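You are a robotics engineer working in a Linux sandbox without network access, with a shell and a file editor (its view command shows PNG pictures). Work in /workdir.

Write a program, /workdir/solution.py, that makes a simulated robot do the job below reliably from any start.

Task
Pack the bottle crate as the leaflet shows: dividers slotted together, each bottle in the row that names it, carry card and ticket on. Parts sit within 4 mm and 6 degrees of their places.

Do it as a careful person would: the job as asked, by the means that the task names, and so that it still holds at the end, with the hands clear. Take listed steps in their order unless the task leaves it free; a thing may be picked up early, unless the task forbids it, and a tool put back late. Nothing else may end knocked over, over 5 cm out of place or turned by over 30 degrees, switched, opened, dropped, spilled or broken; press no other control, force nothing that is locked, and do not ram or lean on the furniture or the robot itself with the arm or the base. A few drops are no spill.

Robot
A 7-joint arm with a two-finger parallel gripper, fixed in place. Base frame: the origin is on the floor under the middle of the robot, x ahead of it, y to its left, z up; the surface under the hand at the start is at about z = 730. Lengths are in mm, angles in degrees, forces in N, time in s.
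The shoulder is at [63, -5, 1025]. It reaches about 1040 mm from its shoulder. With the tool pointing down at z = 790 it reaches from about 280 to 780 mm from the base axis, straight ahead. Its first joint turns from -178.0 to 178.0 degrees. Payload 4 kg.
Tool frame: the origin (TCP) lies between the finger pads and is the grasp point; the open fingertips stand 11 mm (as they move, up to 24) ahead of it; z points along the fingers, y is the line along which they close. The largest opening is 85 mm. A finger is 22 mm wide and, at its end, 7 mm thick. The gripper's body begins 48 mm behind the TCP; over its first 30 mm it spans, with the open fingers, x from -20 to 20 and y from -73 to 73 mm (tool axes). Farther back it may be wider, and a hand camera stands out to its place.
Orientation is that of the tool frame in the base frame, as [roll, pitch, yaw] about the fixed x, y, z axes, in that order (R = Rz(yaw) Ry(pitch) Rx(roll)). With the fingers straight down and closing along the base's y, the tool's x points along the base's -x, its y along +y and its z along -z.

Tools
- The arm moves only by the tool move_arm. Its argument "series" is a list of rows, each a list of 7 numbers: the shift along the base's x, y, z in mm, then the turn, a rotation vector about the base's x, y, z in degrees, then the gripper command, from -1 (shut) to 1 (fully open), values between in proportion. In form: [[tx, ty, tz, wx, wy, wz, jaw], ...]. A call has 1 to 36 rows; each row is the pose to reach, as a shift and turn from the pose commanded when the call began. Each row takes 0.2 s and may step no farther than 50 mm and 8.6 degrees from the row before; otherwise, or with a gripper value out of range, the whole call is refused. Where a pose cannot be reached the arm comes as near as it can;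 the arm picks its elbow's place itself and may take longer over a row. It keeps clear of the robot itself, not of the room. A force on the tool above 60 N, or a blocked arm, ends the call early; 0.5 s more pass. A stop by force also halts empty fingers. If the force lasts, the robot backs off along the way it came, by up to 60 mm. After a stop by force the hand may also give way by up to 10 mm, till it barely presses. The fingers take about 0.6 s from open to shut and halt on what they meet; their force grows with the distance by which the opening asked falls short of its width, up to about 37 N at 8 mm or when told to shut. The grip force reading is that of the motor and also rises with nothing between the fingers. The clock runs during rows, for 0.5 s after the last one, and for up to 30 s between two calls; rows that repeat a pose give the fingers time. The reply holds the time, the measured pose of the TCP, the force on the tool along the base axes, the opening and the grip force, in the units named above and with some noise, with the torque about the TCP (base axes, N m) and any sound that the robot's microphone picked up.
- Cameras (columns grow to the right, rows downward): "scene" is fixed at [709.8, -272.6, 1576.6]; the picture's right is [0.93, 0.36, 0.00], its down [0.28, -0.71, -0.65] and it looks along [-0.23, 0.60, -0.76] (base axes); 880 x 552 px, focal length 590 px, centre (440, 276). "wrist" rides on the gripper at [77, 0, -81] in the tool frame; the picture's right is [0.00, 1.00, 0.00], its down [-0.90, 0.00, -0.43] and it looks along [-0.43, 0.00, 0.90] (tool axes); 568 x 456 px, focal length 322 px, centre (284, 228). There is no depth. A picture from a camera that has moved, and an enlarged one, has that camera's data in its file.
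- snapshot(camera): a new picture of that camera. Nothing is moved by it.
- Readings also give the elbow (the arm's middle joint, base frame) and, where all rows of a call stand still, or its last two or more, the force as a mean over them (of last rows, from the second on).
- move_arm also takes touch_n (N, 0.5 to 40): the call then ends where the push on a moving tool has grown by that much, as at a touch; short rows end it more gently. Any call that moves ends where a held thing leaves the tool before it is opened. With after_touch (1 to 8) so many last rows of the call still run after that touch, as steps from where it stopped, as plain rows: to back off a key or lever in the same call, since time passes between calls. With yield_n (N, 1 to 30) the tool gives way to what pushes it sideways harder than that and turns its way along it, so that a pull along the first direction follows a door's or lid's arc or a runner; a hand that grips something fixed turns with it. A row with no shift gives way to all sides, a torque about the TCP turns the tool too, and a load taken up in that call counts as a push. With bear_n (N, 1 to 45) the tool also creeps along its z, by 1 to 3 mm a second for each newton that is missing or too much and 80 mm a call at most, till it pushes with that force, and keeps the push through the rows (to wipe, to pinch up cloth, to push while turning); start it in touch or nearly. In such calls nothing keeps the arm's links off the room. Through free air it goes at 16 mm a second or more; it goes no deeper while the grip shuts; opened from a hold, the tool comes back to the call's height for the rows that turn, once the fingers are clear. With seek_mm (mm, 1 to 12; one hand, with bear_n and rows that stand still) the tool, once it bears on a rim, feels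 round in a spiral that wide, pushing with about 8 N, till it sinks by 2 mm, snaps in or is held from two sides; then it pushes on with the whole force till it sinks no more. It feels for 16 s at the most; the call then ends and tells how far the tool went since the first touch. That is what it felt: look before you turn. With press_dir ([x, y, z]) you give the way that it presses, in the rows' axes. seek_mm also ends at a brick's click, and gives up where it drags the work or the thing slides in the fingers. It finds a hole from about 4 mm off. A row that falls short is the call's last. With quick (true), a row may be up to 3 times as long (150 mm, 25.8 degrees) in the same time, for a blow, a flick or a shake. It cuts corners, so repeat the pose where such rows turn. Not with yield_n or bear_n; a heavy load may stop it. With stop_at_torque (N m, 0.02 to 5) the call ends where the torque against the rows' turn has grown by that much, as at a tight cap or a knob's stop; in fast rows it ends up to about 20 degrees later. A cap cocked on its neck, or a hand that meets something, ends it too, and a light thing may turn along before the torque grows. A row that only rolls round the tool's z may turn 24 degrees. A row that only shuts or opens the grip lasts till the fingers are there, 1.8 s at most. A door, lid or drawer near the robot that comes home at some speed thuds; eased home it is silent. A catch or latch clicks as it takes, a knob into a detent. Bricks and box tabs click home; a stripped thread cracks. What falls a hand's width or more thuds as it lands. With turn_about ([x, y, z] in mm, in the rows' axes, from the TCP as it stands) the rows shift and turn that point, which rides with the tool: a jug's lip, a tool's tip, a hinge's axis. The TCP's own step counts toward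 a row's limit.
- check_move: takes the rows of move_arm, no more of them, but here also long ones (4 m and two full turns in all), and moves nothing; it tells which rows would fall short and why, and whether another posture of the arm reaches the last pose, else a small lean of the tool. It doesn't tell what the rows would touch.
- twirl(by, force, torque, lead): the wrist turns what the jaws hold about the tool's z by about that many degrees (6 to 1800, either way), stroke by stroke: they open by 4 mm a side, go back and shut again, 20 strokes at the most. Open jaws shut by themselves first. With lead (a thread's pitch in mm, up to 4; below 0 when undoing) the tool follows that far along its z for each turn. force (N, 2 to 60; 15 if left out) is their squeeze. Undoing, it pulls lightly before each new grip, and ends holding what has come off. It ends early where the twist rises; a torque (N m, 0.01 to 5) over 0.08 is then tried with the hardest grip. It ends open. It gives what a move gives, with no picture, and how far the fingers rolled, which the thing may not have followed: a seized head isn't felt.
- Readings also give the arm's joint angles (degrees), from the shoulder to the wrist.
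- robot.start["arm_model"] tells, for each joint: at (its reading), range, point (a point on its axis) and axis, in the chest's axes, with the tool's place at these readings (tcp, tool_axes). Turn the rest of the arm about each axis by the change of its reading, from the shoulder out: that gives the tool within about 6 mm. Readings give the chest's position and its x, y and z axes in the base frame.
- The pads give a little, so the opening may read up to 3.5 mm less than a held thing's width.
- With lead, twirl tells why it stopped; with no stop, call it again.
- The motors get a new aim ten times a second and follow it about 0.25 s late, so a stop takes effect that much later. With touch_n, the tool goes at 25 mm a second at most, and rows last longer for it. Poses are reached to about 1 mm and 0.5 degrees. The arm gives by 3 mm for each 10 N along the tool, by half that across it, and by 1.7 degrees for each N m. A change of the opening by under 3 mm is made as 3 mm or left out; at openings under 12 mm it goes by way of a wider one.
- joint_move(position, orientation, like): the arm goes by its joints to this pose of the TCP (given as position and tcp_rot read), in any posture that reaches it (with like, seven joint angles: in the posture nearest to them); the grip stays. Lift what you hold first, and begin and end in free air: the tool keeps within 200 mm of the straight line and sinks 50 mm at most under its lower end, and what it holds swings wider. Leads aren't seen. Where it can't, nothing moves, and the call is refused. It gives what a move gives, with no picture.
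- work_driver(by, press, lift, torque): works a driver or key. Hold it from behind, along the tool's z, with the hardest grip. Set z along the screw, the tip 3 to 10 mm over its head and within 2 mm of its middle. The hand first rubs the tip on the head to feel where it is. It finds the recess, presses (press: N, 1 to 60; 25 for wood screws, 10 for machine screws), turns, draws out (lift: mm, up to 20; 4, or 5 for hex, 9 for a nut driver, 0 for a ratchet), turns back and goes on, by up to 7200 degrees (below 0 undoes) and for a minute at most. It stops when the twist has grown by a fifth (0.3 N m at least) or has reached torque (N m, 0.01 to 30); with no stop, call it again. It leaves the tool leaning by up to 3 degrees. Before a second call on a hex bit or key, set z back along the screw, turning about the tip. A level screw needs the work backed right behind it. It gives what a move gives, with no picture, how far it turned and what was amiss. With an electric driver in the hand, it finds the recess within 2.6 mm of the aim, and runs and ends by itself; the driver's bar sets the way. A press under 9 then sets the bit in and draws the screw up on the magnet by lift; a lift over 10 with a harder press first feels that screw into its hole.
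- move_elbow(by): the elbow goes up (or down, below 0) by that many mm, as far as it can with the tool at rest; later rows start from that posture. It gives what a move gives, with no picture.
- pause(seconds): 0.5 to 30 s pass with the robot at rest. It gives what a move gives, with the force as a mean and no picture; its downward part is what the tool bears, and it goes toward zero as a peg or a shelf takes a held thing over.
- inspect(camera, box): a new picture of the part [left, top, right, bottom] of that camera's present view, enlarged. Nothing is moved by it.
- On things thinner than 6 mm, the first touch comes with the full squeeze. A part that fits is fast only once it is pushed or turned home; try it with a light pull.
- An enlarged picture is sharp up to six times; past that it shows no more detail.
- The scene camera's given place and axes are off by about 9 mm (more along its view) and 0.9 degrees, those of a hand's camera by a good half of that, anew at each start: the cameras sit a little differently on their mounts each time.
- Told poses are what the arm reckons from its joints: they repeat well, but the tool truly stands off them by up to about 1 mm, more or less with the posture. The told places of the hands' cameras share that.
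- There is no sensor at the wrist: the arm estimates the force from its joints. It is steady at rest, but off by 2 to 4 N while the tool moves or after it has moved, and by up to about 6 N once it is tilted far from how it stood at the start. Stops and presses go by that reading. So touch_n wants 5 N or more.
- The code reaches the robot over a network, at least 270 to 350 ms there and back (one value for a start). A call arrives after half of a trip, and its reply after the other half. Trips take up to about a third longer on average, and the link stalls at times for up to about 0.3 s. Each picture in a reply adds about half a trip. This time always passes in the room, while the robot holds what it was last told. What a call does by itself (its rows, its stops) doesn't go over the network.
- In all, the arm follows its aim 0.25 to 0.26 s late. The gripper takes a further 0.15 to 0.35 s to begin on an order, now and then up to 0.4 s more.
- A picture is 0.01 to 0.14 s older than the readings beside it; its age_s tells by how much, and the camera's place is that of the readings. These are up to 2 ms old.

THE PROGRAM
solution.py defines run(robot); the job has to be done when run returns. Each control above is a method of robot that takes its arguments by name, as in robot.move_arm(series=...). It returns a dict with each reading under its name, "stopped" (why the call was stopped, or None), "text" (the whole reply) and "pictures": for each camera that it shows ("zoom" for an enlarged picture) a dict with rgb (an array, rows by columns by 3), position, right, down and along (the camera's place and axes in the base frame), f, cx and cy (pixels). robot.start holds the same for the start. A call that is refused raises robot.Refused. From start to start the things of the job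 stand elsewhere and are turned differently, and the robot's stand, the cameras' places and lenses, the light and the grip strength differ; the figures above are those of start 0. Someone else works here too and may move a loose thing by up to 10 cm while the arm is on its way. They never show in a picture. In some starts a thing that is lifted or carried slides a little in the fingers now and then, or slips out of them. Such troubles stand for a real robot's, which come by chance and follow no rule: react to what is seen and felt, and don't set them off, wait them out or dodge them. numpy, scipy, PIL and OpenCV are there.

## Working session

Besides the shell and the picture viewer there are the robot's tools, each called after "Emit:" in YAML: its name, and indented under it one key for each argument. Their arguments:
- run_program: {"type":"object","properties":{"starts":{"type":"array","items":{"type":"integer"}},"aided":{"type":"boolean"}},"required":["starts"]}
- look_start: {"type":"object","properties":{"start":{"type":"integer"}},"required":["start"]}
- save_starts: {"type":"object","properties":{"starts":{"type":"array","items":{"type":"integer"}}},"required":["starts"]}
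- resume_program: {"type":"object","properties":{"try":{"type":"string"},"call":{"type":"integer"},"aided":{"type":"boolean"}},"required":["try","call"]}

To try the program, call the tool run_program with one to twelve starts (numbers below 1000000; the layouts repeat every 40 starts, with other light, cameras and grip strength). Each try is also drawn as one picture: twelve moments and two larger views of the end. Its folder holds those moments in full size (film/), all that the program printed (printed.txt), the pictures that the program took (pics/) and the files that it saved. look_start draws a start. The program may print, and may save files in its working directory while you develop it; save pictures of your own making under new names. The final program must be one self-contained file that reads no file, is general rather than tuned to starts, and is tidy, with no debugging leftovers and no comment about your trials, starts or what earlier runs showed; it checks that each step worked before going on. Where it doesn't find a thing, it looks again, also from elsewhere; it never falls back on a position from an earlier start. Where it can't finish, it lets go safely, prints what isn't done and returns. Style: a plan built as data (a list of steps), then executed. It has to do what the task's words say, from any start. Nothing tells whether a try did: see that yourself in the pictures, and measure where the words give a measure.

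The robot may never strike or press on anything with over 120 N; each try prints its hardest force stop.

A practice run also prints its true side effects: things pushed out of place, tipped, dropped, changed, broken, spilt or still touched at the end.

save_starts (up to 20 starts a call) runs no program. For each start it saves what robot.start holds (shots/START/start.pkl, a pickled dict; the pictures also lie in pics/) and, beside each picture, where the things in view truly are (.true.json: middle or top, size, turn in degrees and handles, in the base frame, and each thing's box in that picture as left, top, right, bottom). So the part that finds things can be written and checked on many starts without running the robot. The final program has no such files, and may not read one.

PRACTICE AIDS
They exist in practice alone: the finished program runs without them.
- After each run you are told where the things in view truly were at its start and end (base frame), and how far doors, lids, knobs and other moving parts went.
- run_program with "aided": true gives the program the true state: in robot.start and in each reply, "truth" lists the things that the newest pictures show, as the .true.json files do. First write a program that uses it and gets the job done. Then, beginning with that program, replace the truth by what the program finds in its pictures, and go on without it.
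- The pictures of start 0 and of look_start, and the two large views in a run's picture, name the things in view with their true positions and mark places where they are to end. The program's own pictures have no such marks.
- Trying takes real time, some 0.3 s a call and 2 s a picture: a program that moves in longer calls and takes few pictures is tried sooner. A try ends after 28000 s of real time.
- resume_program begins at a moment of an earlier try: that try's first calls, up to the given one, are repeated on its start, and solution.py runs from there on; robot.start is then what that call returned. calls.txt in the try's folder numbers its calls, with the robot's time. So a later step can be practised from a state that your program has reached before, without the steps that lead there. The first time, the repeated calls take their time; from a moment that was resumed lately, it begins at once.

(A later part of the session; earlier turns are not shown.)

```bash
cd /workdir && ls && wc -l src/*.py && cat mk.sh && cat src/f_job.py
```

```text
__pycache__
b1.py
b2.py
b3.py
b4.py
b5.py
b6.py
base.py
cal0.py
chk.py
collect.py
crate0.py
data.py
dev.py
edit.py
ev.py
final.py
geo.py
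grip0.py
lib.py
mk.sh
mont.py
ortho0.py
pics
prof.py
proto.py
proto2.py
reach0.py
res.py
runs
sh.py
shots
show.py
solution.py
src
src_v020
src_v025
start0
t1.py
t10.py
t11.py
t12.py
t13.py
t14.py
t15.py
t16.py
t2.py
t20.py
t21.py
t22.py
t23.py
t24.py
t25.py
t26.py
t27.py
t28.py
t29.py
t3.py
t30.py
t31.py
t32.py
t33.py
t34.py
t35.py
t36.py
t37.py
t4.py
t5.py
t6.py
t7.py
t8.py
t9.py
tmp
   99 src/a_geometry.py
  168 src/b_arm.py
  203 src/c_shapes.py
  273 src/d_vision.py
  236 src/e_finding.py
  624 src/f_job.py
 1603 total
cd /workdir; cat src/[a-y]_*.py > final.py; if [ "$1" = final ]; then cp final.py solution.py; else cat final.py dev.py > solution.py; fi; python -m py_compile solution.py && wc -l solution.py
# ---------------------------------------------------------------- the plan

Step = namedtuple("Step", "shape place name")      # place: the thing's pose in the crate's frame
Grip = namedtuple("Grip", "depth opening width")   # how far the fingertips reach down it, opening before, width held
GRIPS = {LONG: Grip(18, 20, 3), SHORT: Grip(18, 20, 3), BOTTLE: Grip(21, 40, 24.6),
         CARD: Grip(20, 24, 6), TICKET: Grip(14, 20, 2)}
CAP_GRIP, BODY_GRIPS = Grip(11, 40, 24.6), [Grip(70, 60, 43.6), Grip(88, 60, 43.6)]      # across a fallen bottle
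FINGER_POINTS = {grip: points_in(gripper_boxes(grip.opening), 14.0) for grip in [CAP_GRIP] + BODY_GRIPS}
HAND_POINTS = points_in([CAMERA_BOX] + WRIST_BOXES, 16.0)
LYING = shift(-58, 0, Bottle.BODY) @ turn(y=90)      # a bottle that lies across a spot, and the room that it needs
LYING_ROOM = points_in([box((15, 15), (-30, 30), (-8, 125))], 10.0)
AWKWARD = 230.0          # the highest cost of a hand's pose that is tried at a fallen bottle

TIP = 24.0               # from the TCP to the tips of nearly shut fingers
CARRY = 145.0            # of a carried thing's foot over the table: clear of the bottles
CARD_PLACE, TICKET_PLACE = standing(0, 0, RIM, 90), shift(*POCKET[:2], 4)
TICKET_TILT = 22.0       # keeps the gripper clear of the carry card
ATTEMPTS = 5             # at one step
SLOT_NUDGES = [(0, -0.7), (0, -1.9), (0, 0.5), (2, -0.7), (-2, -0.7), (4, -0.7), (-4, -0.7)]      # in the crate's frame
NUDGES = [(0, 0), (0, 0), (2.5, 0), (-2.5, 0), (0, 2), (0, -2)]      # in the thing's frame, when it won't go in


def make_plan(rows):
    """The leaflet's steps. rows: for each kind of bottle, where its row lies along the crate."""
    plan = [Step(LONG, shift(0, y, FLOOR), LONG.name) for y in (25, -25)]
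    plan += [Step(SHORT, standing(x, 0, FLOOR, 90), SHORT.name) for x in (0, -50, 50)]
    plan += [Step(BOTTLE, shift(rows[kind], y, FLOOR), kind) for kind in TINTS for y in CELLS]
    plan += [Step(CARD, CARD_PLACE, CARD.name), Step(TICKET, TICKET_PLACE, TICKET.name)]
    return plan


def entry_of(step):
    """The pose in the crate's frame to which the hand brings the thing."""
    return shift(*POCKET) @ turn(x=TICKET_TILT) if step.shape is TICKET else step.place


def grasp_across(grip, lean):
    """The tool's pose in a fallen bottle's frame."""
    return hand((0, 0, BOTTLE.height - grip.depth), 0, lean) @ shift(z=10 - TIP)


# ---------------------------------------------------------------- doing it

class Packer:
    """Keeps track of the crate, the loose things and what is in the hand, and carries out the steps."""

    def __init__(self, robot):
        self.robot, self.arm = robot, Arm(robot)
        self.lens = Lens(inv(self.arm.pose) @ camera_pose(robot.start["pictures"]["wrist"]))
        self.crate, self.loose = None, []
        self.spots = []          # places where a bottle can stand
        self.done, self.todo = [], make_plan(dict(zip(TINTS, ROWS)))
        self.held = None         # the thing in the hand, as it stood when it was gripped
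        self.grip = None         # how it is gripped
        self.hold = None         # its pose in the tool's frame
        self.tried = []          # the tool's poses at the crate in earlier attempts at the present step

    # ---- moving and looking

    def lowest(self, pose):
        points = [[[0, 0, TIP]], points_in([CAMERA_BOX] + WRIST_BOXES)]
        if self.held:
            points.append(apply(self.hold, points_in(self.held.shape.boxes)))
        return apply(pose, np.vstack(points))[:, 2].min()

    def card_may_be_on(self):
        return all(step.shape in (CARD, TICKET) for step in self.todo)

    def clear_height(self):
        """A height that clears the bottles, wherever they are, and the carry card's handle."""
        caps = [cap_of(thing.pose)[2] + 30 for thing in self.loose if thing.shape is BOTTLE]
        return max(caps + [TABLE + CARRY + (35 if self.card_may_be_on() else 0)])

    def raised(self, pose):
        return shift(z=max(0.0, self.clear_height() - self.lowest(pose))) @ pose

    def rise(self):
        if self.lowest(self.arm.aim) < self.clear_height() - 3:
            self.arm.line(self.raised(self.arm.aim))

    def travel(self, goal):
        """Go over everything to a pose, or to above it if it is low."""
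        self.rise()
        if not self.arm.swing(self.raised(goal)):
            self.arm.refold()
            if not self.arm.swing(self.raised(goal)):
                raise Trouble("the arm fell short of a pose")

    def view(self):
        return View(self.robot.snapshot(camera="wrist")["pictures"]["wrist"], self.lens, self.arm.width)

    def view_from(self, pose):
        self.travel(pose)
        return self.view()

    def survey(self, again=False):
        """Pictures of the whole table from high up; again: from other places."""
        radius, first = (440, -43) if again else (540, -55)

        def station(azimuth):
            return hand(self.arm.around(radius, azimuth, 1120), azimuth + 90, 15)

        here = self.arm.polar(self.arm.aim)[1]
        self.travel(station(here))
        return [self.view_from(station(azimuth)) for azimuth in sorted(range(first, 100, 25), reverse=bool(here > 20))]

    def look_about(self, pose, rolls):
        """Pictures of a place from several sides."""
        views = []
        target, azimuth = [*pose[:2, 3], TABLE + 50], self.arm.polar(pose)[1]
        back = shift(*-(self.lens.mount[:3, 3] + apply(turn(y=-15), [0, 0, 310])))
        for roll in rolls:
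            goals = [self.raised(hand(target, azimuth + roll, lean) @ back) for lean in (10, 0, 20, 30)]
            goal = min(goals, key=self.arm.strain)
            if self.arm.strain(goal) <= 0:
                views.append(self.view_from(goal))
        return views

    def look_at_front(self, crate):
        goals = [crate @ hand((0, -175, 200), yaw) for yaw in (0, 180)]
        return self.view_from(min(goals, key=lambda goal: 10 * self.arm.strain(goal) + abs(self.arm.roll(goal))))

    def others(self, but=None):
        things = [thing for thing in [self.crate] + self.loose if thing is not but]
        return things + ([self.held._replace(pose=self.arm.pose @ self.hold)] if self.held else [])

    # ---- finding out how things stand

    def get_to_know_crate(self):
        """Find the crate, correct the camera on it and read its labels."""
        views = self.survey()
        pose = find_crate_roughly(views)
        if pose is None:
            views = self.survey(again=True)
            pose = find_crate_roughly(views)
        if pose is None:
            raise Trouble("the crate was not found")
        views += self.look_about(pose, (-130, -65, 0, 65, 130))
        things = [Thing(CRATE, pose, CRATE.name)]
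        things[0] = things[0]._replace(pose=calibrate(self.lens, views, things)[0])
        things += find_card(views, pose[:3, 3], things)
        pose = calibrate(self.lens, views, things)[0]
        sides = sorted((pose, pose @ turn(z=180)), key=lambda side: self.arm.polar(side @ shift(y=-80))[0])
        for side in sides:
            rows = self.read_labels(side)
            if rows:
                self.crate, self.todo = Thing(filled_crate([]), side, CRATE.name), make_plan(rows)
                self.follow_crate(views)
                return views
        raise Trouble("the crate's labels could not be read")

    def read_labels(self, crate):
        """Which row each kind of bottle has, by the colours of the labels on this side; None if there are none."""
        view = self.look_at_front(crate)
        pixels = view.project(np.vstack([label_points(crate, row) for row in ROWS]))
        corners = np.clip([pixels.min(0) - 8, pixels.max(0) + 8], 0, view.size)
        zoom = self.robot.inspect(camera="wrist", box=[int(value) for value in corners.ravel()])
        view = View(zoom["pictures"]["zoom"], self.lens, self.arm.width)
        samples = [view.colours(label_points(crate, row)) for row in ROWS]
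        if min(map(len, samples)) < 20:
            return None
        pairs = match_tints([tint_of(colours) for colours in samples], list(TINTS))
        return {kind: ROWS[index] for index, kind in pairs} if len(pairs) == len(ROWS) else None

    def take_stock(self, views, steps):
        """Find in these pictures, and in closer ones, the loose things that these steps need."""
        counts, middle = Counter(step.name for step in steps), self.crate.pose[:3, 3]
        known = [self.crate]
        known += find_bottles(views, middle, [step.name for step in steps if step.shape is BOTTLE], known)
        cards = find_card(views, middle, known) if counts[CARD.name] else []
        known += cards
        if counts[LONG.name] + counts[SHORT.name]:
            beside = cards[0].pose[:3, 3] if cards else middle
            rough = find_dividers(views, beside, counts, known)
            if rough:
                views = views + self.look_about(shift(*np.median([thing.pose[:3, 3] for thing in rough], axis=0)), (-80, 0, 80))
            known += find_dividers(views, beside, counts, known)
        if counts[TICKET.name]:
            known += find_ticket(views, middle, known)
        missing = Counter({kind: counts[kind] for kind in TINTS}) - Counter(thing.name for thing in known)
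        if missing:
            views = views + self.survey(again=True)
        for kind, count in missing.items():
            known += find_strays(views, middle, kind, count, known)
        self.loose = known[1:]

    def follow_crate(self, views):
        """Find the crate anew. The carry card hides most of it from above, but shows about where it is."""
        card = find_again(views, Thing(CARD, self.crate.pose @ CARD_PLACE, "")) if self.card_may_be_on() else None
        if card is not None:
            self.crate = self.crate._replace(pose=card @ inv(CARD_PLACE))
            self.check_crate(self.look_at_front(self.crate.pose), just_seen=True)
            return
        pose = find_again(views, self.crate)
        if pose is not None:
            self.crate = self.crate._replace(pose=pose)

    def check_crate(self, view, just_seen=False):
        """Follow the crate in this picture. Returns whether it is about where it was."""
        least, leeway = (0.5, 6.0) if just_seen else (0.6, 3.0)
        found = fit([view], self.crate.shape, self.crate.pose, self.others(self.crate), span=(6.0, 6.0, 2.0))
        if found.support > least and found.count > 45 and gap(found.pose, self.crate.pose) < leeway:
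            self.crate = self.crate._replace(pose=found.pose)
            return True
        return False

    # ---- taking a thing

    def choose(self, thing, step):
        """How to turn and lean the hand, so that both ends of the way are in easy reach and nothing is touched.

        Returns the thing with its x along the hand's, the tool's pose in its frame and where it is to go.
        """
        shape, grip = thing.shape, GRIPS[thing.shape]
        around = np.vstack([apply(other.pose, other.shape.outline[:, :3]) for other in self.others(thing)])
        around = around[norm(around[:, :2] - thing.pose[:2, 3], axis=1) < 150]
        boxes = gripper_boxes(grip.opening) + [CAMERA_BOX]
        options = []
        for yaw, lean in itertools.product(range(0, 360, 15 if shape is BOTTLE else 180), range(-10, 36, 5)):
            grasp = hand((0, 0, shape.height - grip.depth), 0, lean) @ shift(z=-TIP)
            source = thing.pose @ turn(z=yaw)
            touches = inside(apply(inv(source @ grasp), around), boxes).sum()
            for flip in (0, 180):
                entry = entry_of(step) @ turn(z=flip)
                ends = [source, self.crate.pose @ entry]
                tools = [pose @ grasp for end in ends for pose in (end, at_height(end, self.clear_height()))]
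                cost = self.arm.effort(*tools) + 50 * touches + abs(lean - 2)
                cost += sum(15 for tool in self.tried if norm(rotvec(inv(tool) @ tools[2])) < 12)
                cost += (abs(self.arm.roll(tools[0]) - self.arm.roll(tools[2])) + abs(self.arm.roll(tools[0]))) / 25
                options.append((cost, thing._replace(pose=source), grasp, entry))
        return min(options, key=lambda option: option[0])[1:]

    def nearest(self, name):
        """Which of the things of this name to take next: one that is in or on the crate, else the nearest."""
        choice = [thing for thing in self.loose if thing.name == name]
        if not choice:
            raise Trouble("it was not found")
        return min(choice, key=lambda thing: (gap(thing.pose, self.crate.pose) > 110, self.arm.polar(thing.pose)[0]))

    def take(self, known, step):
        """Look closely at a thing, grip it and lift it. Returns where in the crate it is to go."""
        thing, grasp, entry = self.choose(known, step)
        grip, others = GRIPS[step.shape], self.others(known)
        self.tried.append(self.crate.pose @ entry @ grasp)
        self.arm.jaw = self.arm.jaw_for(grip.opening)

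        above = self.raised(shift(z=80) @ thing.pose @ grasp)
        stations = [above]
        if step.shape in PLATES:      # a plate shows its ends only from the side
            stations.insert(0, min((above @ shift(y=side) for side in (-45, 45)), key=lambda pose: self.arm.polar(pose)[0]))
        views = [self.view_from(pose) for pose in stations]
        found = fit_standing(views, thing, others, 8.0)
        thing = thing._replace(pose=found.pose)
        if found.support < 0.62 or (step.shape in DIVIDERS and best_rival(views, thing, others) > found.support + 0.03):
            raise Trouble("it is not where it was seen")
        if step.shape is BOTTLE and kind_of_bottle(views, thing.pose) != step.name:
            raise Trouble("another bottle stands in its place")

        self.arm.line(shift(z=grip.depth + 14) @ thing.pose @ grasp)
        if fit_standing([self.view()], thing, others, 2.0).support < 0.45:
            raise Trouble("it was moved")
        self.pick_up(known, thing, grasp, grip)
        return entry

    def pick_up(self, known, thing, grasp, grip):
        """From just above a thing: go down, grip it and lift it."""
< truncated lines 349-406 >
...self.arm.stretch, ends)))
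        return (25 * max(0.0, 16 - room) + max(0.0, 40 - room) / 2 + (lean / 8) ** 2 + lean * cramp / 100
                + self.arm.effort(*ends) + 3 * max(map(self.arm.wrist_strain, ends)))

    def places_for(self, grasp, grip, relief):
        """Where a bottle that is gripped so can be stood, or else laid so that its cap is easy to get at.

        Returns pairs of a cost and the bottle's pose, the best first.
        """
        options = []
        for spot, yaw in itertools.product(self.free_spots(), range(0, 360, 20)):
            upright = spot @ turn(z=yaw)
            options.append((self.awkwardness(upright @ grasp, grip, relief), upright))
            lying = upright @ LYING
            if grip in BODY_GRIPS and relief.clearance(apply(lying, LYING_ROOM)) > 0:
                ways = {1: lying, -1: lying @ turn(z=180)}
                later = min(self.awkwardness(way @ grasp_across(CAP_GRIP, 50 * side), CAP_GRIP, relief)
                            for side, way in ways.items())
                options += [(120 + later + self.awkwardness(way @ grasp, grip, relief), way) for way in ways.values()]
        return sorted((option for option in options if option[0] < AWKWARD), key=lambda option: option[0])

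    def choose_righting(self, bottle, known):
        """How to grip a fallen bottle so that the hand is clear of everything, there and where it is stood up.

        Returns the bottle with its x along the hand's, the tool's pose in its frame and the grip; or None.
        """
        relief, tilt, options = self.relief(known), tilt_of(bottle.pose), []
        for grip, (yaw, side), lean in itertools.product(FINGER_POINTS, ((0, 1), (180, -1)), range(0, 91, 10)):
            if abs(tilt - lean) > 55 or (grip in BODY_GRIPS and min(lean, tilt) < 60):
                continue
            source, grasp = bottle.pose @ turn(z=yaw), grasp_across(grip, side * lean)
            first = self.awkwardness(source @ grasp, grip, relief)
            if first < AWKWARD:
                options += [(first + second, bottle._replace(pose=source), grasp, grip)
                            for second, _ in self.places_for(grasp, grip, relief)[:1]]
        return min(options, key=lambda option: option[0])[1:] if options else None

    def set_down(self, place):
        """Put the held bottle on a free spot."""
        self.travel(place @ inv(self.hold))
        self.check_hold(self.view())
        for touch in (8, 12):      # a leaning hand may seem to touch when it doesn't
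            if self.arm.feel(shift(z=-6) @ place @ inv(self.hold), touch) < 9:
                break
        self.loose.append(self.held._replace(pose=place))
        self.let_go()

    def make_room(self, fallen):
        """Move the standing bottle that is most in the way of a fallen one's cap to a free spot."""
        cap = fallen.pose @ shift(z=120)
        near = [thing for thing in self.loose if thing.shape is BOTTLE and not leans(thing.pose) and gap(thing.pose, cap) < 190]
        spots = [spot for spot in self.free_spots() if gap(spot, cap) > 200]
        if not near or not spots:
            raise Trouble("there is no room to stand it up")
        thing = min(near, key=lambda thing: gap(thing.pose, cap))
        spot = min(spots, key=lambda spot: abs(self.arm.polar(spot)[0] - 500))
        self.set_down(self.crate.pose @ self.take(thing, Step(BOTTLE, inv(self.crate.pose) @ spot, thing.name)))

    def stand_up(self, known):
        """Set a fallen bottle on its foot, where another thing has stood; or lay it where that is easier."""
        while self.choose_righting(known, known) is None:
            self.make_room(known)
        found = fit_stray(self.look_about(known.pose @ shift(z=70), (-70, 0, 70)), known.pose, self.others(known))
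        way = self.choose_righting(known._replace(pose=found.pose), known)
        if found.support < 0.65 or way is None:
            raise Trouble("it does not lie where it was seen")
        bottle, grasp, grip = way
        self.arm.jaw = self.arm.jaw_for(grip.opening)
        self.travel(bottle.pose @ grasp)
        self.arm.line(shift(z=40) @ bottle.pose @ grasp)
        self.pick_up(known, bottle, grasp, grip)
        places = [place for _, place in self.places_for(grasp, grip, self.relief())[:20]]
        height = max(pose[2, 3] for pose in [self.arm.aim] + [self.raised(place @ grasp) for place in places])
        self.arm.line(at_height(self.arm.aim, height + 10))
        for place in places:
            if self.arm.can_follow(self.arm.arc(self.raised(place @ grasp)) + [place @ grasp]):
                self.set_down(place)
                return
        raise Trouble("the arm cannot stand it up")

    def stand_all_up(self):
        for _ in range(5):
            fallen = [thing for thing in self.loose if leans(thing.pose)]
            if not fallen:
                return
            self.stand_up(fallen[0])
        raise Trouble("a bottle could not be stood up")

    # ---- putting it in

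    def tool_for(self, place):
        """The tool's pose that puts the held thing at this pose in the crate's frame."""
        return self.crate.pose @ place @ inv(self.hold)

    def line_up(self, entry):
        """Bring the held thing over its place, by a fresh look at it and at the crate."""
        aside = shift(x=-110 if self.held.shape is CARD else 0)      # the card hides what is under it
        for attempt in range(3):
            view = self.view_from(self.tool_for(entry @ aside))
            self.check_hold(view)
            if self.check_crate(view, just_seen=attempt > 0):
                self.travel(self.tool_for(entry))
                return
            self.follow_crate([view] + self.look_about(self.crate.pose, self.arm.roll(self.arm.aim) + np.array([-40, 40, 0])))
        raise Trouble("the crate is not where it was seen")

    def lower_in(self, entry):
        """Lower the held thing by touch until it is seated."""
        for nudge in NUDGES:
            self.line_up(entry @ shift(*nudge))
            short = self.arm.feel(self.tool_for(entry @ shift(*nudge, -2)), touch=10)
            self.check_grip()
            if short > RIM + 5:
                raise Trouble("something is in its place")
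            if short < self.grip.depth + (-2 if self.held.shape is CARD else 4):
                shape, tool = self.held.shape, self.arm.aim
                self.let_go()
                if short > 5:      # it stands high, or it has slid down in the fingers
                    self.press_home(tool, self.crate.pose @ entry @ shift(z=shape.height))
                return
        raise Trouble("it does not go in")

    def press_home(self, tool, top):
        """Press on the top of a thing with shut fingers, till it is as low as it should be."""
        tool = shift(*(top[:3, 3] - apply(tool, [0, 0, TIP]))) @ tool
        self.arm.grip(0)
        self.arm.line(shift(z=20) @ tool)
        short = self.arm.feel(shift(z=-3) @ tool, touch=12, step=4)
        self.rise()
        if short > 7:
            raise Trouble("it stands too high")

    def feel_for_slot(self, entry):
        """Try the ticket's foot at several places in the pocket's mouth, and leave it where it goes deepest."""
        def depth_at(nudge):
            there = shift(*nudge) @ entry
            self.arm.line(self.tool_for(there @ shift(z=14)))
            short = self.arm.feel(self.tool_for(there @ shift(z=-9)), touch=5, step=2)
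            self.check_grip()
            return 9 - short

        depths = {}
        for nudge in SLOT_NUDGES:
            depths[nudge] = depth_at(nudge)
            if depths[nudge] > 3.5:
                return
            self.arm.line(self.arm.aim @ shift(z=-6))
        if depth_at(max(depths, key=depths.get)) < -5:
            raise Trouble("it misses the pocket")

    def post_ticket(self, entry):
        """Stand the tilted ticket in the pocket's mouth, loosen the grip and ease it upright, so that it slides in."""
        self.line_up(entry @ shift(z=60))
        for height in (60, 16):
            self.arm.line(self.tool_for(entry @ shift(z=height)))
            if not self.check_crate(self.view(), just_seen=True):
                raise Trouble("the pocket is not where it was seen")
        self.feel_for_slot(entry)
        self.held = None
        self.arm.grip(7)
        lean = np.degrees(np.arcsin(abs(self.arm.aim[:3, 2] @ self.crate.pose[:3, 0])))
        inmost = -87.5 - 0.2 * max(0.0, lean - 20)      # a leaning hand meets the carry card sooner
        self.stroke([(-94, 56, 1.5), (inmost, 58.5, 1.0), (inmost, 58.5, 1.0), (-102, 100, 15.0)])
        tool = inv(self.crate.pose) @ self.arm.aim
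        if not self.ticket_sits():      # it still leans out: push it upright from in front
            self.arm.grip(0)
            self.travel(self.crate.pose @ tool)
            self.stroke([(-107, 80, 15.0), (-107, 54, 6.0), (-94, 54, 1.5), (-96, 54, 1.0), (-104, 100, 15.0)])

    def stroke(self, path):
        """Lead the fingertips along the crate's front. path: their y and z in its frame, and mm for each row."""
        for y, z, step in path:
            tips = apply(inv(self.crate.pose) @ self.arm.aim, [0, 0, TIP])
            self.arm.line(shift(*self.crate.pose[:3, :3] @ [0, y - tips[1], z - tips[2]]) @ self.arm.aim, step)

    def let_go(self):
        self.arm.grip(self.grip.width + 12)
        self.held = None
        self.rise()

    def put_back(self):
        """Free the hand: set what it still holds down where it came from."""
        for nudge in (0, 1.5, -1.5, 0) if self.held and self.arm.width > 1 else ():
            home = self.held.pose @ shift(y=nudge)
            if nudge or gap(home @ inv(self.hold), self.arm.aim) > 1:
                self.rise()
                if self.holds():
                    self.check_hold(self.view())
                self.travel(home @ inv(self.hold))
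            if self.arm.feel(shift(z=-2) @ home @ inv(self.hold), touch=8) < 17 or self.held.shape not in PLATES:
                break      # else the plate stands on its clips, not in them
        if self.held:
            self.let_go()
        self.rise()

    # ---- checking

    def shown_in_place(self, step, views):
        """The pose of the step's thing, if the pictures show it at or near its place; else None."""
        others = [self.crate._replace(shape=filled_crate(self.done))]
        thing = Thing(step.shape, self.crate.pose @ step.place, step.name)
        if step.shape in DIVIDERS:      # the crate holds these lengthwise
            found = fit(views, step.shape, thing.pose, others, (1, 5), (2.0, 2.0))
        else:
            found = fit_standing(views, thing, others, 5.0)
        if step.shape is BOTTLE and kind_of_bottle(views, found.pose) != step.name:
            return None
        return found.pose if found.support > 0.55 and found.count >= (120 if step.shape is CARD else 30) else None

    def ticket_sits(self):
        """Whether the ticket's blue reaches just as high as it does when the ticket is down in the pocket."""
        view = self.look_at_front(self.crate.pose)
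        self.check_crate(view)
        below, above = (blue_share([view], [blueness(view)], self.crate.pose @ TICKET_PLACE, heights)
                        for heights in ((33, 37), (52, 56)))
        return below > 0.35 and above < 0.35 * below

    def find_placed(self, step):
        """Look for the step's thing in its place: from here and, failing that, from several sides."""
        if step.shape is TICKET:
            return self.crate.pose @ step.place if self.ticket_sits() else None
        self.fill_crate(self.done + [step])
        view = self.view()
        pose = self.shown_in_place(step, [view]) if step.shape is CARD or self.check_crate(view) else None
        if pose is None or self.askew(step, pose):
            views = self.look_about(self.crate.pose, (-90, 0, 90))
            self.follow_crate(views)
            pose = self.shown_in_place(step, views)
        self.fill_crate(self.done)
        return pose

    def askew(self, step, pose):
        """Whether a bottle or the carry card, which have some play, should be set down anew."""
        off = inv(self.crate.pose @ step.place) @ pose
        return norm(off[:2, 3]) > {BOTTLE: 3.0, CARD: 2.4}.get(step.shape, np.inf) or (step.shape is CARD and abs(yaw_of(off)) > 3)

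    # ---- the whole job

    def fill_crate(self, steps):
        self.crate = self.crate._replace(shape=filled_crate(steps))

    def carry_out(self, step, placed):
        """Do one step. placed: the thing's pose, if it is in the crate already."""
        self.stand_all_up()
        for _ in range(3):
            if placed is not None and not self.askew(step, placed):
                return
            thing = self.nearest(step.name) if placed is None else Thing(step.shape, placed, step.name)
            entry = self.take(thing, step)
            if step.shape is TICKET:
                self.post_ticket(entry)
            else:
                self.lower_in(entry)
            placed = self.find_placed(step)
            if placed is None:
                raise Trouble("it is not seen in its place")
        if self.askew(step, placed):
            print(f"{step.name}: it is in, but stays a little askew")

    def recover(self):
        """Free the hand and find out anew how things stand. Returns the present thing's pose, if it is in the crate."""
        self.put_back()
        views = self.survey()
        self.follow_crate(views)
        placed = self.find_placed(self.todo[0])
        self.take_stock(views, self.todo if placed is None else self.todo[1:])
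        return placed

    def work_through(self, placed=None):
        troubles = 0
        while self.todo:
            try:
                self.carry_out(self.todo[0], self.recover() if troubles else placed)
            except (Trouble, self.robot.Refused) as trouble:
                print(f"{self.todo[0].name}: {trouble}")
                troubles += 1
                if troubles == ATTEMPTS:
                    raise
            else:
                self.done.append(self.todo.pop(0))
                self.fill_crate(self.done)
                placed, troubles, self.tried = None, 0, []

    def pack(self):
        views = self.get_to_know_crate()
        self.take_stock(views, self.todo)
        self.note_spots()
        self.work_through()
        self.todo = [self.done.pop(-2)]      # the carry card lies loose, and the hand has worked beside it
        self.work_through(self.find_placed(self.todo[0]))


def run(robot):
    packer = Packer(robot)
    try:
        packer.pack()
        print("The crate is packed.")
    except (Trouble, robot.Refused) as trouble:
        print(f"Giving up: {trouble}. Not done: {', '.join(step.name for step in packer.todo)}.")
        with contextlib.suppress(Trouble, robot.Refused):
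            packer.put_back()
```

```bash
cd /workdir && sed -n 250,325p src/f_job.py
```

```text
            stations.insert(0, min((above @ shift(y=side) for side in (-45, 45)), key=lambda pose: self.arm.polar(pose)[0]))
        views = [self.view_from(pose) for pose in stations]
        found = fit_standing(views, thing, others, 8.0)
        thing = thing._replace(pose=found.pose)
        if found.support < 0.62 or (step.shape in DIVIDERS and best_rival(views, thing, others) > found.support + 0.03):
            raise Trouble("it is not where it was seen")
        if step.shape is BOTTLE and kind_of_bottle(views, thing.pose) != step.name:
            raise Trouble("another bottle stands in its place")

        self.arm.line(shift(z=grip.depth + 14) @ thing.pose @ grasp)
        if fit_standing([self.view()], thing, others, 2.0).support < 0.45:
            raise Trouble("it was moved")
        self.pick_up(known, thing, grasp, grip)
        return entry

    def pick_up(self, known, thing, grasp, grip):
        """From just above a thing: go down, grip it and lift it."""
        if self.arm.feel(thing.pose @ grasp, touch=8) > 3:
            raise Trouble("the fingers met something")
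        self.arm.grip(0)
        self.loose = [other for other in self.loose if other is not known]
        self.held, self.grip = thing, grip
        along = (grasp @ inv(self.arm.pose) @ thing.pose)[0, 3]
        self.hold = inv(grasp) @ shift(along)      # the jaws square it and centre it
        self.check_grip()
        self.arm.line(shift(z=25) @ self.arm.aim, step=6)
        self.check_grip()
        self.rise()
        self.check_grip()

    def holds(self):
        return self.held is not None and 0.55 * self.grip.width < self.arm.width < self.grip.width + 2.5

    def check_grip(self):
        if not self.holds():
            raise Trouble("it is not in the fingers")

    def check_hold(self, view):
        """Allow for the held thing having slid or pivoted in the fingers. A plate, seen edge on, doesn't show it."""
        self.check_grip()
        shape, pose = self.held.shape, view.tool @ self.hold
        if shape in PLATES:
            return
        still = fit([view], shape, pose, free=(0, 2, 1), span=(1.0, 2.0, 1.0))
        moved = fit([view], shape, pose, free=(0, 2, 4, 1), span=(5.0, 16.0, 12.0), pivot=inv(self.hold)[2, 3])
        sunk = (inv(pose) @ still.pose)[2, 3]
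        if moved.support > max(0.65, still.support + 0.12):
            change = inv(pose) @ moved.pose
            self.hold = self.hold @ shift(y=-change[1, 3]) @ change
        elif still.support > 0.75 and abs(sunk) > 3:
            self.hold = self.hold @ shift(z=sunk)

    # ---- standing a fallen bottle up

    def note_spots(self):
        """A bottle can stand where bottles stand now, and midway between the clips of the short dividers."""
        self.spots = [thing.pose for thing in self.loose if thing.shape is BOTTLE]
        shorts = [thing.pose[:3, 3] for thing in self.loose if thing.shape is SHORT]
        if len(shorts) == 3:
            self.spots.append(shift(*np.mean(shorts, axis=0)))

    def relief(self, but=None):
        front = ring(300, 0, 12, *self.arm.shoulder[:2])[:, :3]
        things = [thing for thing in [self.crate] + self.loose if thing is not but]
        return Relief(things, np.vstack([front] + [spot[:3, 3] for spot in self.spots]))

    def free_spots(self):
        relief = self.relief()
        return [spot for spot in self.spots if relief.clearance(apply(spot, ring(30, 1, 16)[:, :3])) > 0]

    def awkwardness(self, tool, grip, relief):
        """A cost for working at a fallen bottle with the tool at this pose."""
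        room = min(relief.clearance(apply(tool, FINGER_POINTS[grip])) + 12, relief.clearance(apply(tool, HAND_POINTS)))
        ends = (tool, shift(z=CARRY) @ tool)
        lean, cramp = 180 - tilt_of(tool), max(0.0, 420 - min(map(self.arm.stretch, ends)))
        return (25 * max(0.0, 16 - room) + max(0.0, 40 - room) / 2 + (lean / 8) ** 2 + lean * cramp / 100
```

```bash
cd /workdir && cat src/a_geometry.py src/b_arm.py; cat dev.py; cat ev.py
```

```text
"""Pack a bottle crate: dividers, bottles, carry card and ticket, in the leaflet's order.

Lengths are in mm, angles in degrees, forces in N. Poses are 4 x 4 matrices in the base frame.
"""
import contextlib
import itertools
from collections import Counter, namedtuple

import cv2
import numpy as np
from scipy.ndimage import map_coordinates, maximum_filter
from scipy.optimize import least_squares, linear_sum_assignment
from scipy.spatial.transform import Rotation


class Trouble(Exception):
    """A step did not go as planned."""


# ---------------------------------------------------------------- poses

def shift(x=0.0, y=0.0, z=0.0):
    pose = np.eye(4)
    pose[:3, 3] = x, y, z
    return pose


def turn(x=0.0, y=0.0, z=0.0):
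    """The pose that turns by a rotation vector."""
    pose = np.eye(4)
    pose[:3, :3] = Rotation.from_rotvec([x, y, z], degrees=True).as_matrix()
    return pose


def twist(six):
    return shift(*six[:3]) @ turn(*six[3:6])


def rotvec(pose):
    return Rotation.from_matrix(pose[:3, :3]).as_rotvec(degrees=True)


def apply(pose, points):
    return np.asarray(points, float) @ pose[:3, :3].T + pose[:3, 3]


def inv(pose):
    return np.linalg.inv(pose)


def norm(vector, **how):
    return np.linalg.norm(vector, **how)


def wrap(angle, period=360.0):
    return (angle + period / 2) % period - period / 2


def heading(vector):
    return np.degrees(np.arctan2(vector[1], vector[0]))


def yaw_of(pose):
    return heading(pose[:3, 0])


def tilt_of(pose):
    return np.degrees(np.arccos(np.clip(pose[2, 2], -1, 1)))


def leans(pose):
    return tilt_of(pose) > 6


def standing(x, y, z, yaw=0.0):
    return shift(x, y, z) @ turn(z=yaw)


def hand(place, yaw, lean=0.0):
    """A tool pose with the fingers down, its x at the yaw, the fingers leaning toward that x."""
    return shift(*place) @ turn(z=yaw) @ turn(x=180) @ turn(y=lean)


def at_height(pose, z):
    return shift(z=z - pose[2, 3]) @ pose


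def straight(start, goal, step):
    """Poses along the straight way from the start to the goal, at most so many mm and 6 degrees apart."""
    place, move, spin = start[:3, 3], goal[:3, 3] - start[:3, 3], rotvec(goal @ inv(start))
    count = max(1, int(np.ceil(max(norm(move) / step, norm(spin) / 6))))
    return [shift(*(place + move * k)) @ turn(*(spin * k)) @ shift(*-place) @ start for k in np.arange(1, count + 1) / count]


def gap(a, b):
    """The level distance between two poses."""
    return norm(a[:2, 3] - b[:2, 3])


# ---------------------------------------------------------------- the arm

class Arm:
    """Moves the tool between poses and keeps the newest readings."""

    UPPER, FORE = 420.8, 314.4   # from the shoulder to the elbow, and from there to the wrist's centre
    WRIST = 309.5                # from the TCP back to the wrist's centre
    REACH = (257.0, 708.0)       # comfortable distances of the wrist from the shoulder
    ROLL_LIMIT = 150.0           # of the last joint, as reckoned for an upright elbow

    def __init__(self, robot):
        self.robot = robot
        start = robot.start
        self.shoulder = np.add(start["chest position"], start["arm_model"]["point"][1])
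        self.shoulder[:2] = np.add(start["chest position"], start["arm_model"]["point"][0])[:2]
        self.read(start)
        self.aim = self.pose.copy()
        self.jaw = 1.0 if self.width > 80 else self.jaw_for(self.width)

    def read(self, reply):
        self.pose = shift(*reply["position"])
        self.pose[:3, :3] = Rotation.from_euler("xyz", reply["tcp_rot"], degrees=True).as_matrix()
        self.width = reply["width"]
        self.force = np.array(reply["wrist_force"])
        self.joints = np.array(reply["joint angles"])
        self.stopped = reply["stopped"]

    @staticmethod
    def jaw_for(width):
        return float(np.clip(width / 42.5 - 1, -1, 1))

    def polar(self, pose):
        offset = pose[:2, 3] - self.shoulder[:2]
        return norm(offset), heading(offset)

    def around(self, radius, azimuth, z):
        angle = np.radians(azimuth)
        return np.array([self.shoulder[0] + radius * np.cos(angle), self.shoulder[1] + radius * np.sin(angle), z])

    def roll(self, pose):
        """About what the last joint reads at this pose."""
        wrist = pose @ shift(z=-self.WRIST)
        return wrap(heading(pose[:3, 1]) + 90 - self.polar(wrist)[1])

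    def stretch(self, pose):
        return norm(apply(pose, [0, 0, -self.WRIST]) - self.shoulder)

    def strain(self, *poses):
        """How far the worst of these tool poses lies outside the arm's comfortable range; 0 inside it."""
        worst = 0.0
        for pose in poses:
            stretch = self.stretch(pose)
            worst = max(worst, self.REACH[0] - stretch, stretch - self.REACH[1], abs(self.roll(pose)) - self.ROLL_LIMIT)
        return worst

    def effort(self, *poses):
        """A cost for working at these tool poses: high outside the comfortable range, slight where it is cramped."""
        return 10 * self.strain(*poses) + 0.5 * max(0.0, self.REACH[0] + 35 - min(map(self.stretch, poses)))

    def wrist_strain(self, pose):
        """For a tool that is far from upright: how many degrees the wrist's joints lie outside their easy range."""
        wrist = apply(pose, [0, 0, -self.WRIST]) - self.shoulder
        stretch = norm(wrist)
        bend = np.arccos(np.clip((stretch ** 2 + self.FORE ** 2 - self.UPPER ** 2) / (2 * stretch * self.FORE), -1, 1))
        x, y, z = (inv(turn(z=heading(wrist)) @ turn(y=np.degrees(np.arccos(wrist[2] / stretch) + bend))) @ pose)[:3, :3]
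        fifth, sixth, seventh = heading([x[2], y[2]]), np.degrees(np.arccos(z[2])), heading([z[0], -z[1]])
        return max(0.0, abs(fifth) - 110, sixth - 105, 15 - sixth, abs(seventh) - self.ROLL_LIMIT)

    def too_low(self, pose):
        """How much higher the tool has to be for its wrist to keep clear of the shoulder."""
        x, y, z = apply(pose, [0, 0, -self.WRIST]) - self.shoulder
        room = self.REACH[0] ** 2 - x ** 2 - y ** 2
        return max(0.0, np.sqrt(room) - z) if room > 0 else 0.0

    def rows(self, poses):
        back = inv(self.aim)
        return [[*map(float, pose[:3, 3] - self.aim[:3, 3]), *map(float, rotvec(pose @ back)), self.jaw] for pose in poses]

    def can_follow(self, poses):
        """Whether the arm would reach all of these poses in turn."""
        some = poses[::-1][::len(poses) // 30 + 1][::-1]
        try:
            return "would fall short" not in self.robot.check_move(series=self.rows(some))["text"]
        except self.robot.Refused:
            return False

    def follow(self, poses, touch=None):
        """Run through the poses, one row each. Returns whether it got to the end without a stop."""
        options = {} if touch is None else {"touch_n": float(touch)}
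        poses = poses + [poses[-1]]
        for first in range(0, len(poses), 24):
            chunk = poses[first:first + 24]
            self.read(self.robot.move_arm(series=self.rows(chunk), **options))
            self.aim = chunk[-1]
            miss = inv(self.aim) @ self.pose
            if self.stopped or norm(miss[:3, 3]) > 6 or norm(rotvec(miss)) > 3:
                self.aim = self.pose.copy()
                return False
        return True

    def settle(self):
        """In free air: trust the readings a little on where the arm is aiming, so that no drift builds up."""
        miss = inv(self.aim) @ self.pose
        self.aim = self.aim @ twist(0.4 * np.r_[miss[:3, 3], rotvec(miss)])

    def line(self, goal, step=25.0):
        """Go straight to a pose."""
        if not self.follow(straight(self.aim, goal, step)):
            raise Trouble(self.stopped or "the arm fell short of a pose")

    def feel(self, goal, touch, step=10.0):
        """Go straight toward a pose until the push has grown by so much. Returns how far short it ends."""
        start, way = self.aim, goal[:3, 3] - self.aim[:3, 3]
        whole = self.follow(straight(self.aim, goal, step), touch)
        short = (goal[:3, 3] - self.pose[:3, 3]) @ way / norm(way)
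        if not whole and norm(rotvec(inv(start) @ self.pose)) < 3:
            self.aim = shift(*(-short * way / norm(way))) @ goal
        return short

    def arc(self, goal, step=40.0):
        """Poses along a way to the goal that goes round the shoulder and rolls as the last joint allows."""
        start = self.aim
        (r0, a0), (r1, a1) = self.polar(start), self.polar(goal)
        wrists = [self.polar(pose @ shift(z=-self.WRIST))[1] for pose in (start, goal)]
        roll = self.joints[6] + wrap(self.roll(start) - self.joints[6])
        spin = self.roll(goal) - roll + wrap(wrists[1] - wrists[0])
        rest = rotvec(turn(z=-spin) @ goal @ inv(start))
        length = norm([r1 - r0, np.radians(a1 - a0) * max(r0, r1), goal[2, 3] - start[2, 3]])
        count = max(1, int(np.ceil(max(length / step, (abs(spin) + norm(rest)) / 7))))
        poses = []
        for k in np.arange(1, count + 1) / count:
            chord = self.polar(start + (goal - start) * k)[0]
            pose = turn(z=spin * k) @ turn(*(rest * k)) @ start
            pose[:3, 3] = self.around(max(chord, min(r0 + (r1 - r0) * k, 450)), a0 + (a1 - a0) * k,
                                      start[2, 3] + (goal[2, 3] - start[2, 3]) * k)
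            poses.append(pose)
        lift = shift(z=max(map(self.too_low, poses)))
        if lift[2, 3] < 3:
            return poses
        return straight(start, lift @ start, step) + [lift @ pose for pose in poses] + straight(lift @ goal, goal, step)

    def swing(self, goal):
        """Go along the arc to a pose. Returns whether it got there."""
        arrived = self.follow(self.arc(goal))
        if self.stopped:
            raise Trouble(self.stopped)
        self.settle()
        return arrived

    def refold(self):
        """High up and near the shoulder, bring the arm back into a posture with its elbow up."""
        azimuth = np.clip(self.polar(self.aim)[1], -30, 45)
        place = self.around(420, azimuth, 1150)
        self.swing(shift(*(place - self.aim[:3, 3])) @ self.aim)
        angles = Rotation.from_matrix(hand(place, azimuth)[:3, :3]).as_euler("xyz", degrees=True)
        try:
            self.read(self.robot.joint_move(position=place.tolist(), orientation=angles.tolist(),
                                            like=[float(azimuth), 15, 0, 70, 0, 95, 0]))
        except self.robot.Refused as refusal:
            raise Trouble("the arm is stuck in an awkward posture") from refusal
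        self.aim = self.pose.copy()

    def grip(self, width):
        """Set the opening and wait for the fingers."""
        self.jaw = self.jaw_for(width)
        self.follow([self.aim] * 3)




# ==== development logging ====
import pickle, time, traceback
_LOG=[]; _L=open('log.txt','w'); _S={'truth':[], 'tag':'start','calls':0,'t':0}
def _p(*x): print(f"[{_S['calls']} {_S['t']:.0f}s]",*[np.round(a,1) if isinstance(a,np.ndarray) else a for a in x],file=_L,flush=True)
np.set_printoptions(suppress=True,linewidth=200)
def _tp(t):
    p=standing(t['centre'][0],t['centre'][1],t['foot_top_z'][0],t['yaw'])
    if 'crate' in t['name']: p=p@shift(y=4.4)
    if 'card' in t['name']: p=p@turn(z=90)
    return p
def _err(name,pose):
    c=[t for t in _S['truth'] if name in t['name']]
    if not c: return ''
    t=min(c,key=lambda t:gap(_tp(t),pose)); d=inv(pose)@_tp(t)
    return f"truth{np.round(d[:3,3],1)} yaw {wrap(yaw_of(d),180):.1f} tilt {t['tilt']}" if gap(_tp(t),pose)<40 else ''
_DROPS={}; _NDROPS=0; _POOL=list(range(19))
def _maybe_drop(r,k):
    p=_S['packer']; i=len(p.done)
    if i not in _DROPS or not p.held or p.lowest(p.arm.aim)<TRAY+15: return
    rows=k['series']
    if _DROPS[i]>=len(rows): _DROPS[i]-=len(rows); return
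    j=_DROPS.pop(i); jaw=p.arm.jaw_for(p.arm.width+7)
    rows=[row[:6]+[jaw if m>=j-2 else row[6]] for m,row in enumerate(rows[:j+2])]
    r.move_arm(series=rows+rows[-1:]*3); out=r.move_arm(series=[[0]*6+[-1]]*4)
    out['stopped']=f'TEST DROP at {np.round(out["position"]).tolist()} crate frame {apply(inv(p.crate.pose),out["position"]).round().tolist()}'; return out
class _Robot:
    def __init__(s,r): s.r=r; s.start=r.start; s.Refused=r.Refused; _S['truth']=r.start.get('truth',[]); s.last=r.start
    def __getattr__(s,n):
        def call(**k):
            out=_maybe_drop(s.r,k) if n=='move_arm' and _DROPS else None
            out=out or getattr(s.r,n)(**k); _S['calls']+=1
            if 't' in out: _S['t']=out['t']
            if 'truth' in out and out.get('pictures'): _S['truth']=out['truth']
            if 'position' in out and n!='check_move':
                s.last=out
                if out['stopped']: _p('   stop:',out['stopped'][:90],np.array(out['wrist_force']),out['width'])
                if 'short' in out['text'] or 'reach' in out['text']: _p('   TEXT',out['text'][-420:].replace(chr(10),' '))
                if 'sound' in out['text'] or 'thud' in out['text']: _p('   SOUND',out['text'][-150:])
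                _S['elbow']=min(_S.get('elbow',9999),out['elbow'][2])
            for p in out.get('pictures',{}).values():
                _LOG.append(dict(tag=_S['tag'],call=_S['calls'],pic={**p,'rgb':cv2.imencode('.png',p['rgb'])[1]},width=s.last['width'],truth=out.get('truth')))
            return out
        return call
def _wrap(owner,name,show):
    f=owner[name] if isinstance(owner,dict) else getattr(owner,name)
    def g(*a,**k):
        old=_S['tag']; _S['tag']=old+'/'+name
        try:
            out=f(*a,**k); show(out,*a); return out
        finally: _S['tag']=old
    owner.__setitem__(name,g) if isinstance(owner,dict) else setattr(owner,name,g)
_G=globals()
def _fit(out,views,shape,pose,*a):
    if _S['tag'].replace('/fit_standing','').split('/')[-2] in('take','check_crate','check_hold','shown_in_place','stand_up'):
        d=inv(pose)@out.pose; _p('  ',_S['tag'].split('/')[-2],shape.name,f'sup {out.support:.2f} e {out.ends:.2f} n {out.count} d',d[:3,3],rotvec(d),_err(shape.name if shape is not BOTTLE else 'small',out.pose))
_wrap(_G,'fit',_fit)
_wrap(_G,'best_rival',lambda out,*a:_p('   rival',round(out,2)))
_wrap(_G,'blue_share',lambda out,*a:_p('   blue',round(out,2)) if 'ticket_sits' in _S['tag'] else None)
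_wrap(_G,'calibrate',lambda out,lens,v,t:_p('calib',len(t),lens.error[:3,3],rotvec(lens.error).round(2).tolist(),_err('crate',out[0])))
_wrap(_G,'match_tints',lambda out,t,k:_p('tints',' '.join(f'{dict(out).get(i,"?")[:4]}:{h:.0f}/{s:.2f}' for i,(h,s) in enumerate(t))))
_wrap(Packer,'take_stock',lambda out,s,v,st:_p('stock',' '.join(f'{t.name[:5]}({t.pose[0,3]:.0f},{t.pose[1,3]:.0f})'+(f'[z{t.pose[2,3]:.0f} tilt {tilt_of(t.pose):.0f}]' if tilt_of(t.pose)>0.01 else '') for t in [s.crate]+s.loose)))
_wrap(Packer,'choose',lambda out,s,t,st:_p(st.name,'lean',round(float(180-tilt_of(out[1]))),'strain',round(s.arm.strain(out[0].pose@out[1],s.crate.pose@out[2]@out[1])),'joints',s.arm.joints.round()))
_wrap(Packer,'choose_righting',lambda out,s,b,k:_p('righting',apply(b.pose,[0,0,58]),round(tilt_of(b.pose)),out and (round(180-tilt_of(out[1])),out[2].width)))
_wrap(Arm,'can_follow',lambda out,s,p:_p('   can follow',out,p[-1][:3,3],round(yaw_of(p[-1])),round(s.stretch(p[-1]))))
_wrap(Packer,'pick_up',lambda out,s,*a:_p('   picked',s.arm.joints.round(),s.arm.width))
_wrap(Packer,'let_go',lambda out,s,*a:_p('   let go',s.arm.joints.round()))
_wrap(Arm,'feel',lambda out,s,*a:_p('   feel short',round(out,1),s.force,s.width))
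for _n in ('take','check_crate','check_hold','find_placed','shown_in_place','ticket_sits','line_up','post_ticket','survey','look_about','read_labels','press_home','stand_up','set_down'): _wrap(Packer,_n,lambda *a:None)
_run=run; _print=print
def print(*a,**k):
    _print(*a,**k)
    if 'file' not in k: _p('!!',*a)
def run(robot):
    t0=time.process_time(); packers=[]
    init=Packer.__init__
    def keep(s,r):
        init(s,r); packers.append(s); _S['packer']=s
        g=np.random.default_rng(int(r.start['pictures']['wrist']['rgb'].sum()))
        for i in g.choice(_POOL,_NDROPS,replace=False): _DROPS[int(i)]=int(g.integers(1,24))
    Packer.__init__=keep
    try: _run(_Robot(robot))
    finally:
        _p('end cpu',round(time.process_time()-t0),'lowest elbow',_S.get('elbow'))
        pickle.dump(dict(log=_LOG,truth=robot.start.get('truth'),mount=packers[0].lens.mount,error=packers[0].lens.error,crate=packers[0].crate and packers[0].crate.pose,start={k:v for k,v in robot.start.items() if k!='pictures'}),open('data.pkl','wb'))
import sys,glob,pickle,numpy as np
from lib import *
def rel(T):
    cr=[t for t in T if 'crate' in t['name']]
    if not cr: return None
    c=truthpose(cr[0]); out={}
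    for t in T:
        p=apply(inv(c),t['centre'])
        if 'crate' in t['name'] or abs(p[0])>110 or abs(p[1])>100: continue
        n=t['name']; yaw=wrap(t['yaw']-cr[0]['yaw'],90)
        if 'small' in n: 
            i=int(np.argmin(np.abs(np.array(ROWS)-p[0]))); j=int(np.argmin(np.abs(np.array(CELLS)-p[1]))); out[f'b{i}{j}']=(p-[ROWS[i],CELLS[j],64],t['tilt'],0,n.split()[1]==list(TINTS)[i].split()[0])
        elif 'long' in n: out['L%+d'%np.sign(p[1])]=(p-[0,25*np.sign(p[1]),39],t['tilt'],yaw,True)
        elif 'short' in n: k=round(p[0]/50); out['S%+d'%k]=(p-[50*k,0,39],t['tilt'],yaw,True)
        elif 'card' in n: out['card']=(p-[0,0,131],t['tilt'],yaw,True)
        else: out['ticket']=(p-[0,-85.9,26],t['tilt'],yaw,True)
    return out
if __name__=='__main__':
  for r in sorted(sum([glob.glob(f'runs/{a}*') for a in sys.argv[1:]],[])):
    d=pickle.load(open(r+'/data.pkl','rb')); last={}; cards=[]
    for e in d['log']:
        o=rel(e['truth'] or [])
        if o:
            last.update(o)
            if 'card' in o and abs(o['card'][0][2])<3 and (not cards or norm(cards[-1]-o['card'][0])>0.5): cards.append(o['card'][0])
    w=sorted(((norm(v[0]),k) for k,v in last.items()),reverse=True)
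    print(r[5:],len(last),'worst',' '.join(f'{k}:{last[k][0][0]:.1f},{last[k][0][1]:.1f},{last[k][0][2]:.0f}' for n,k in w[:4]),'tilt',max(v[1] for v in last.values()),'yaw',max(abs(v[2]) for v in last.values()),'rows',all(v[3] for v in last.values()),'card',[c[:2].round(1).tolist() for c in cards])
```

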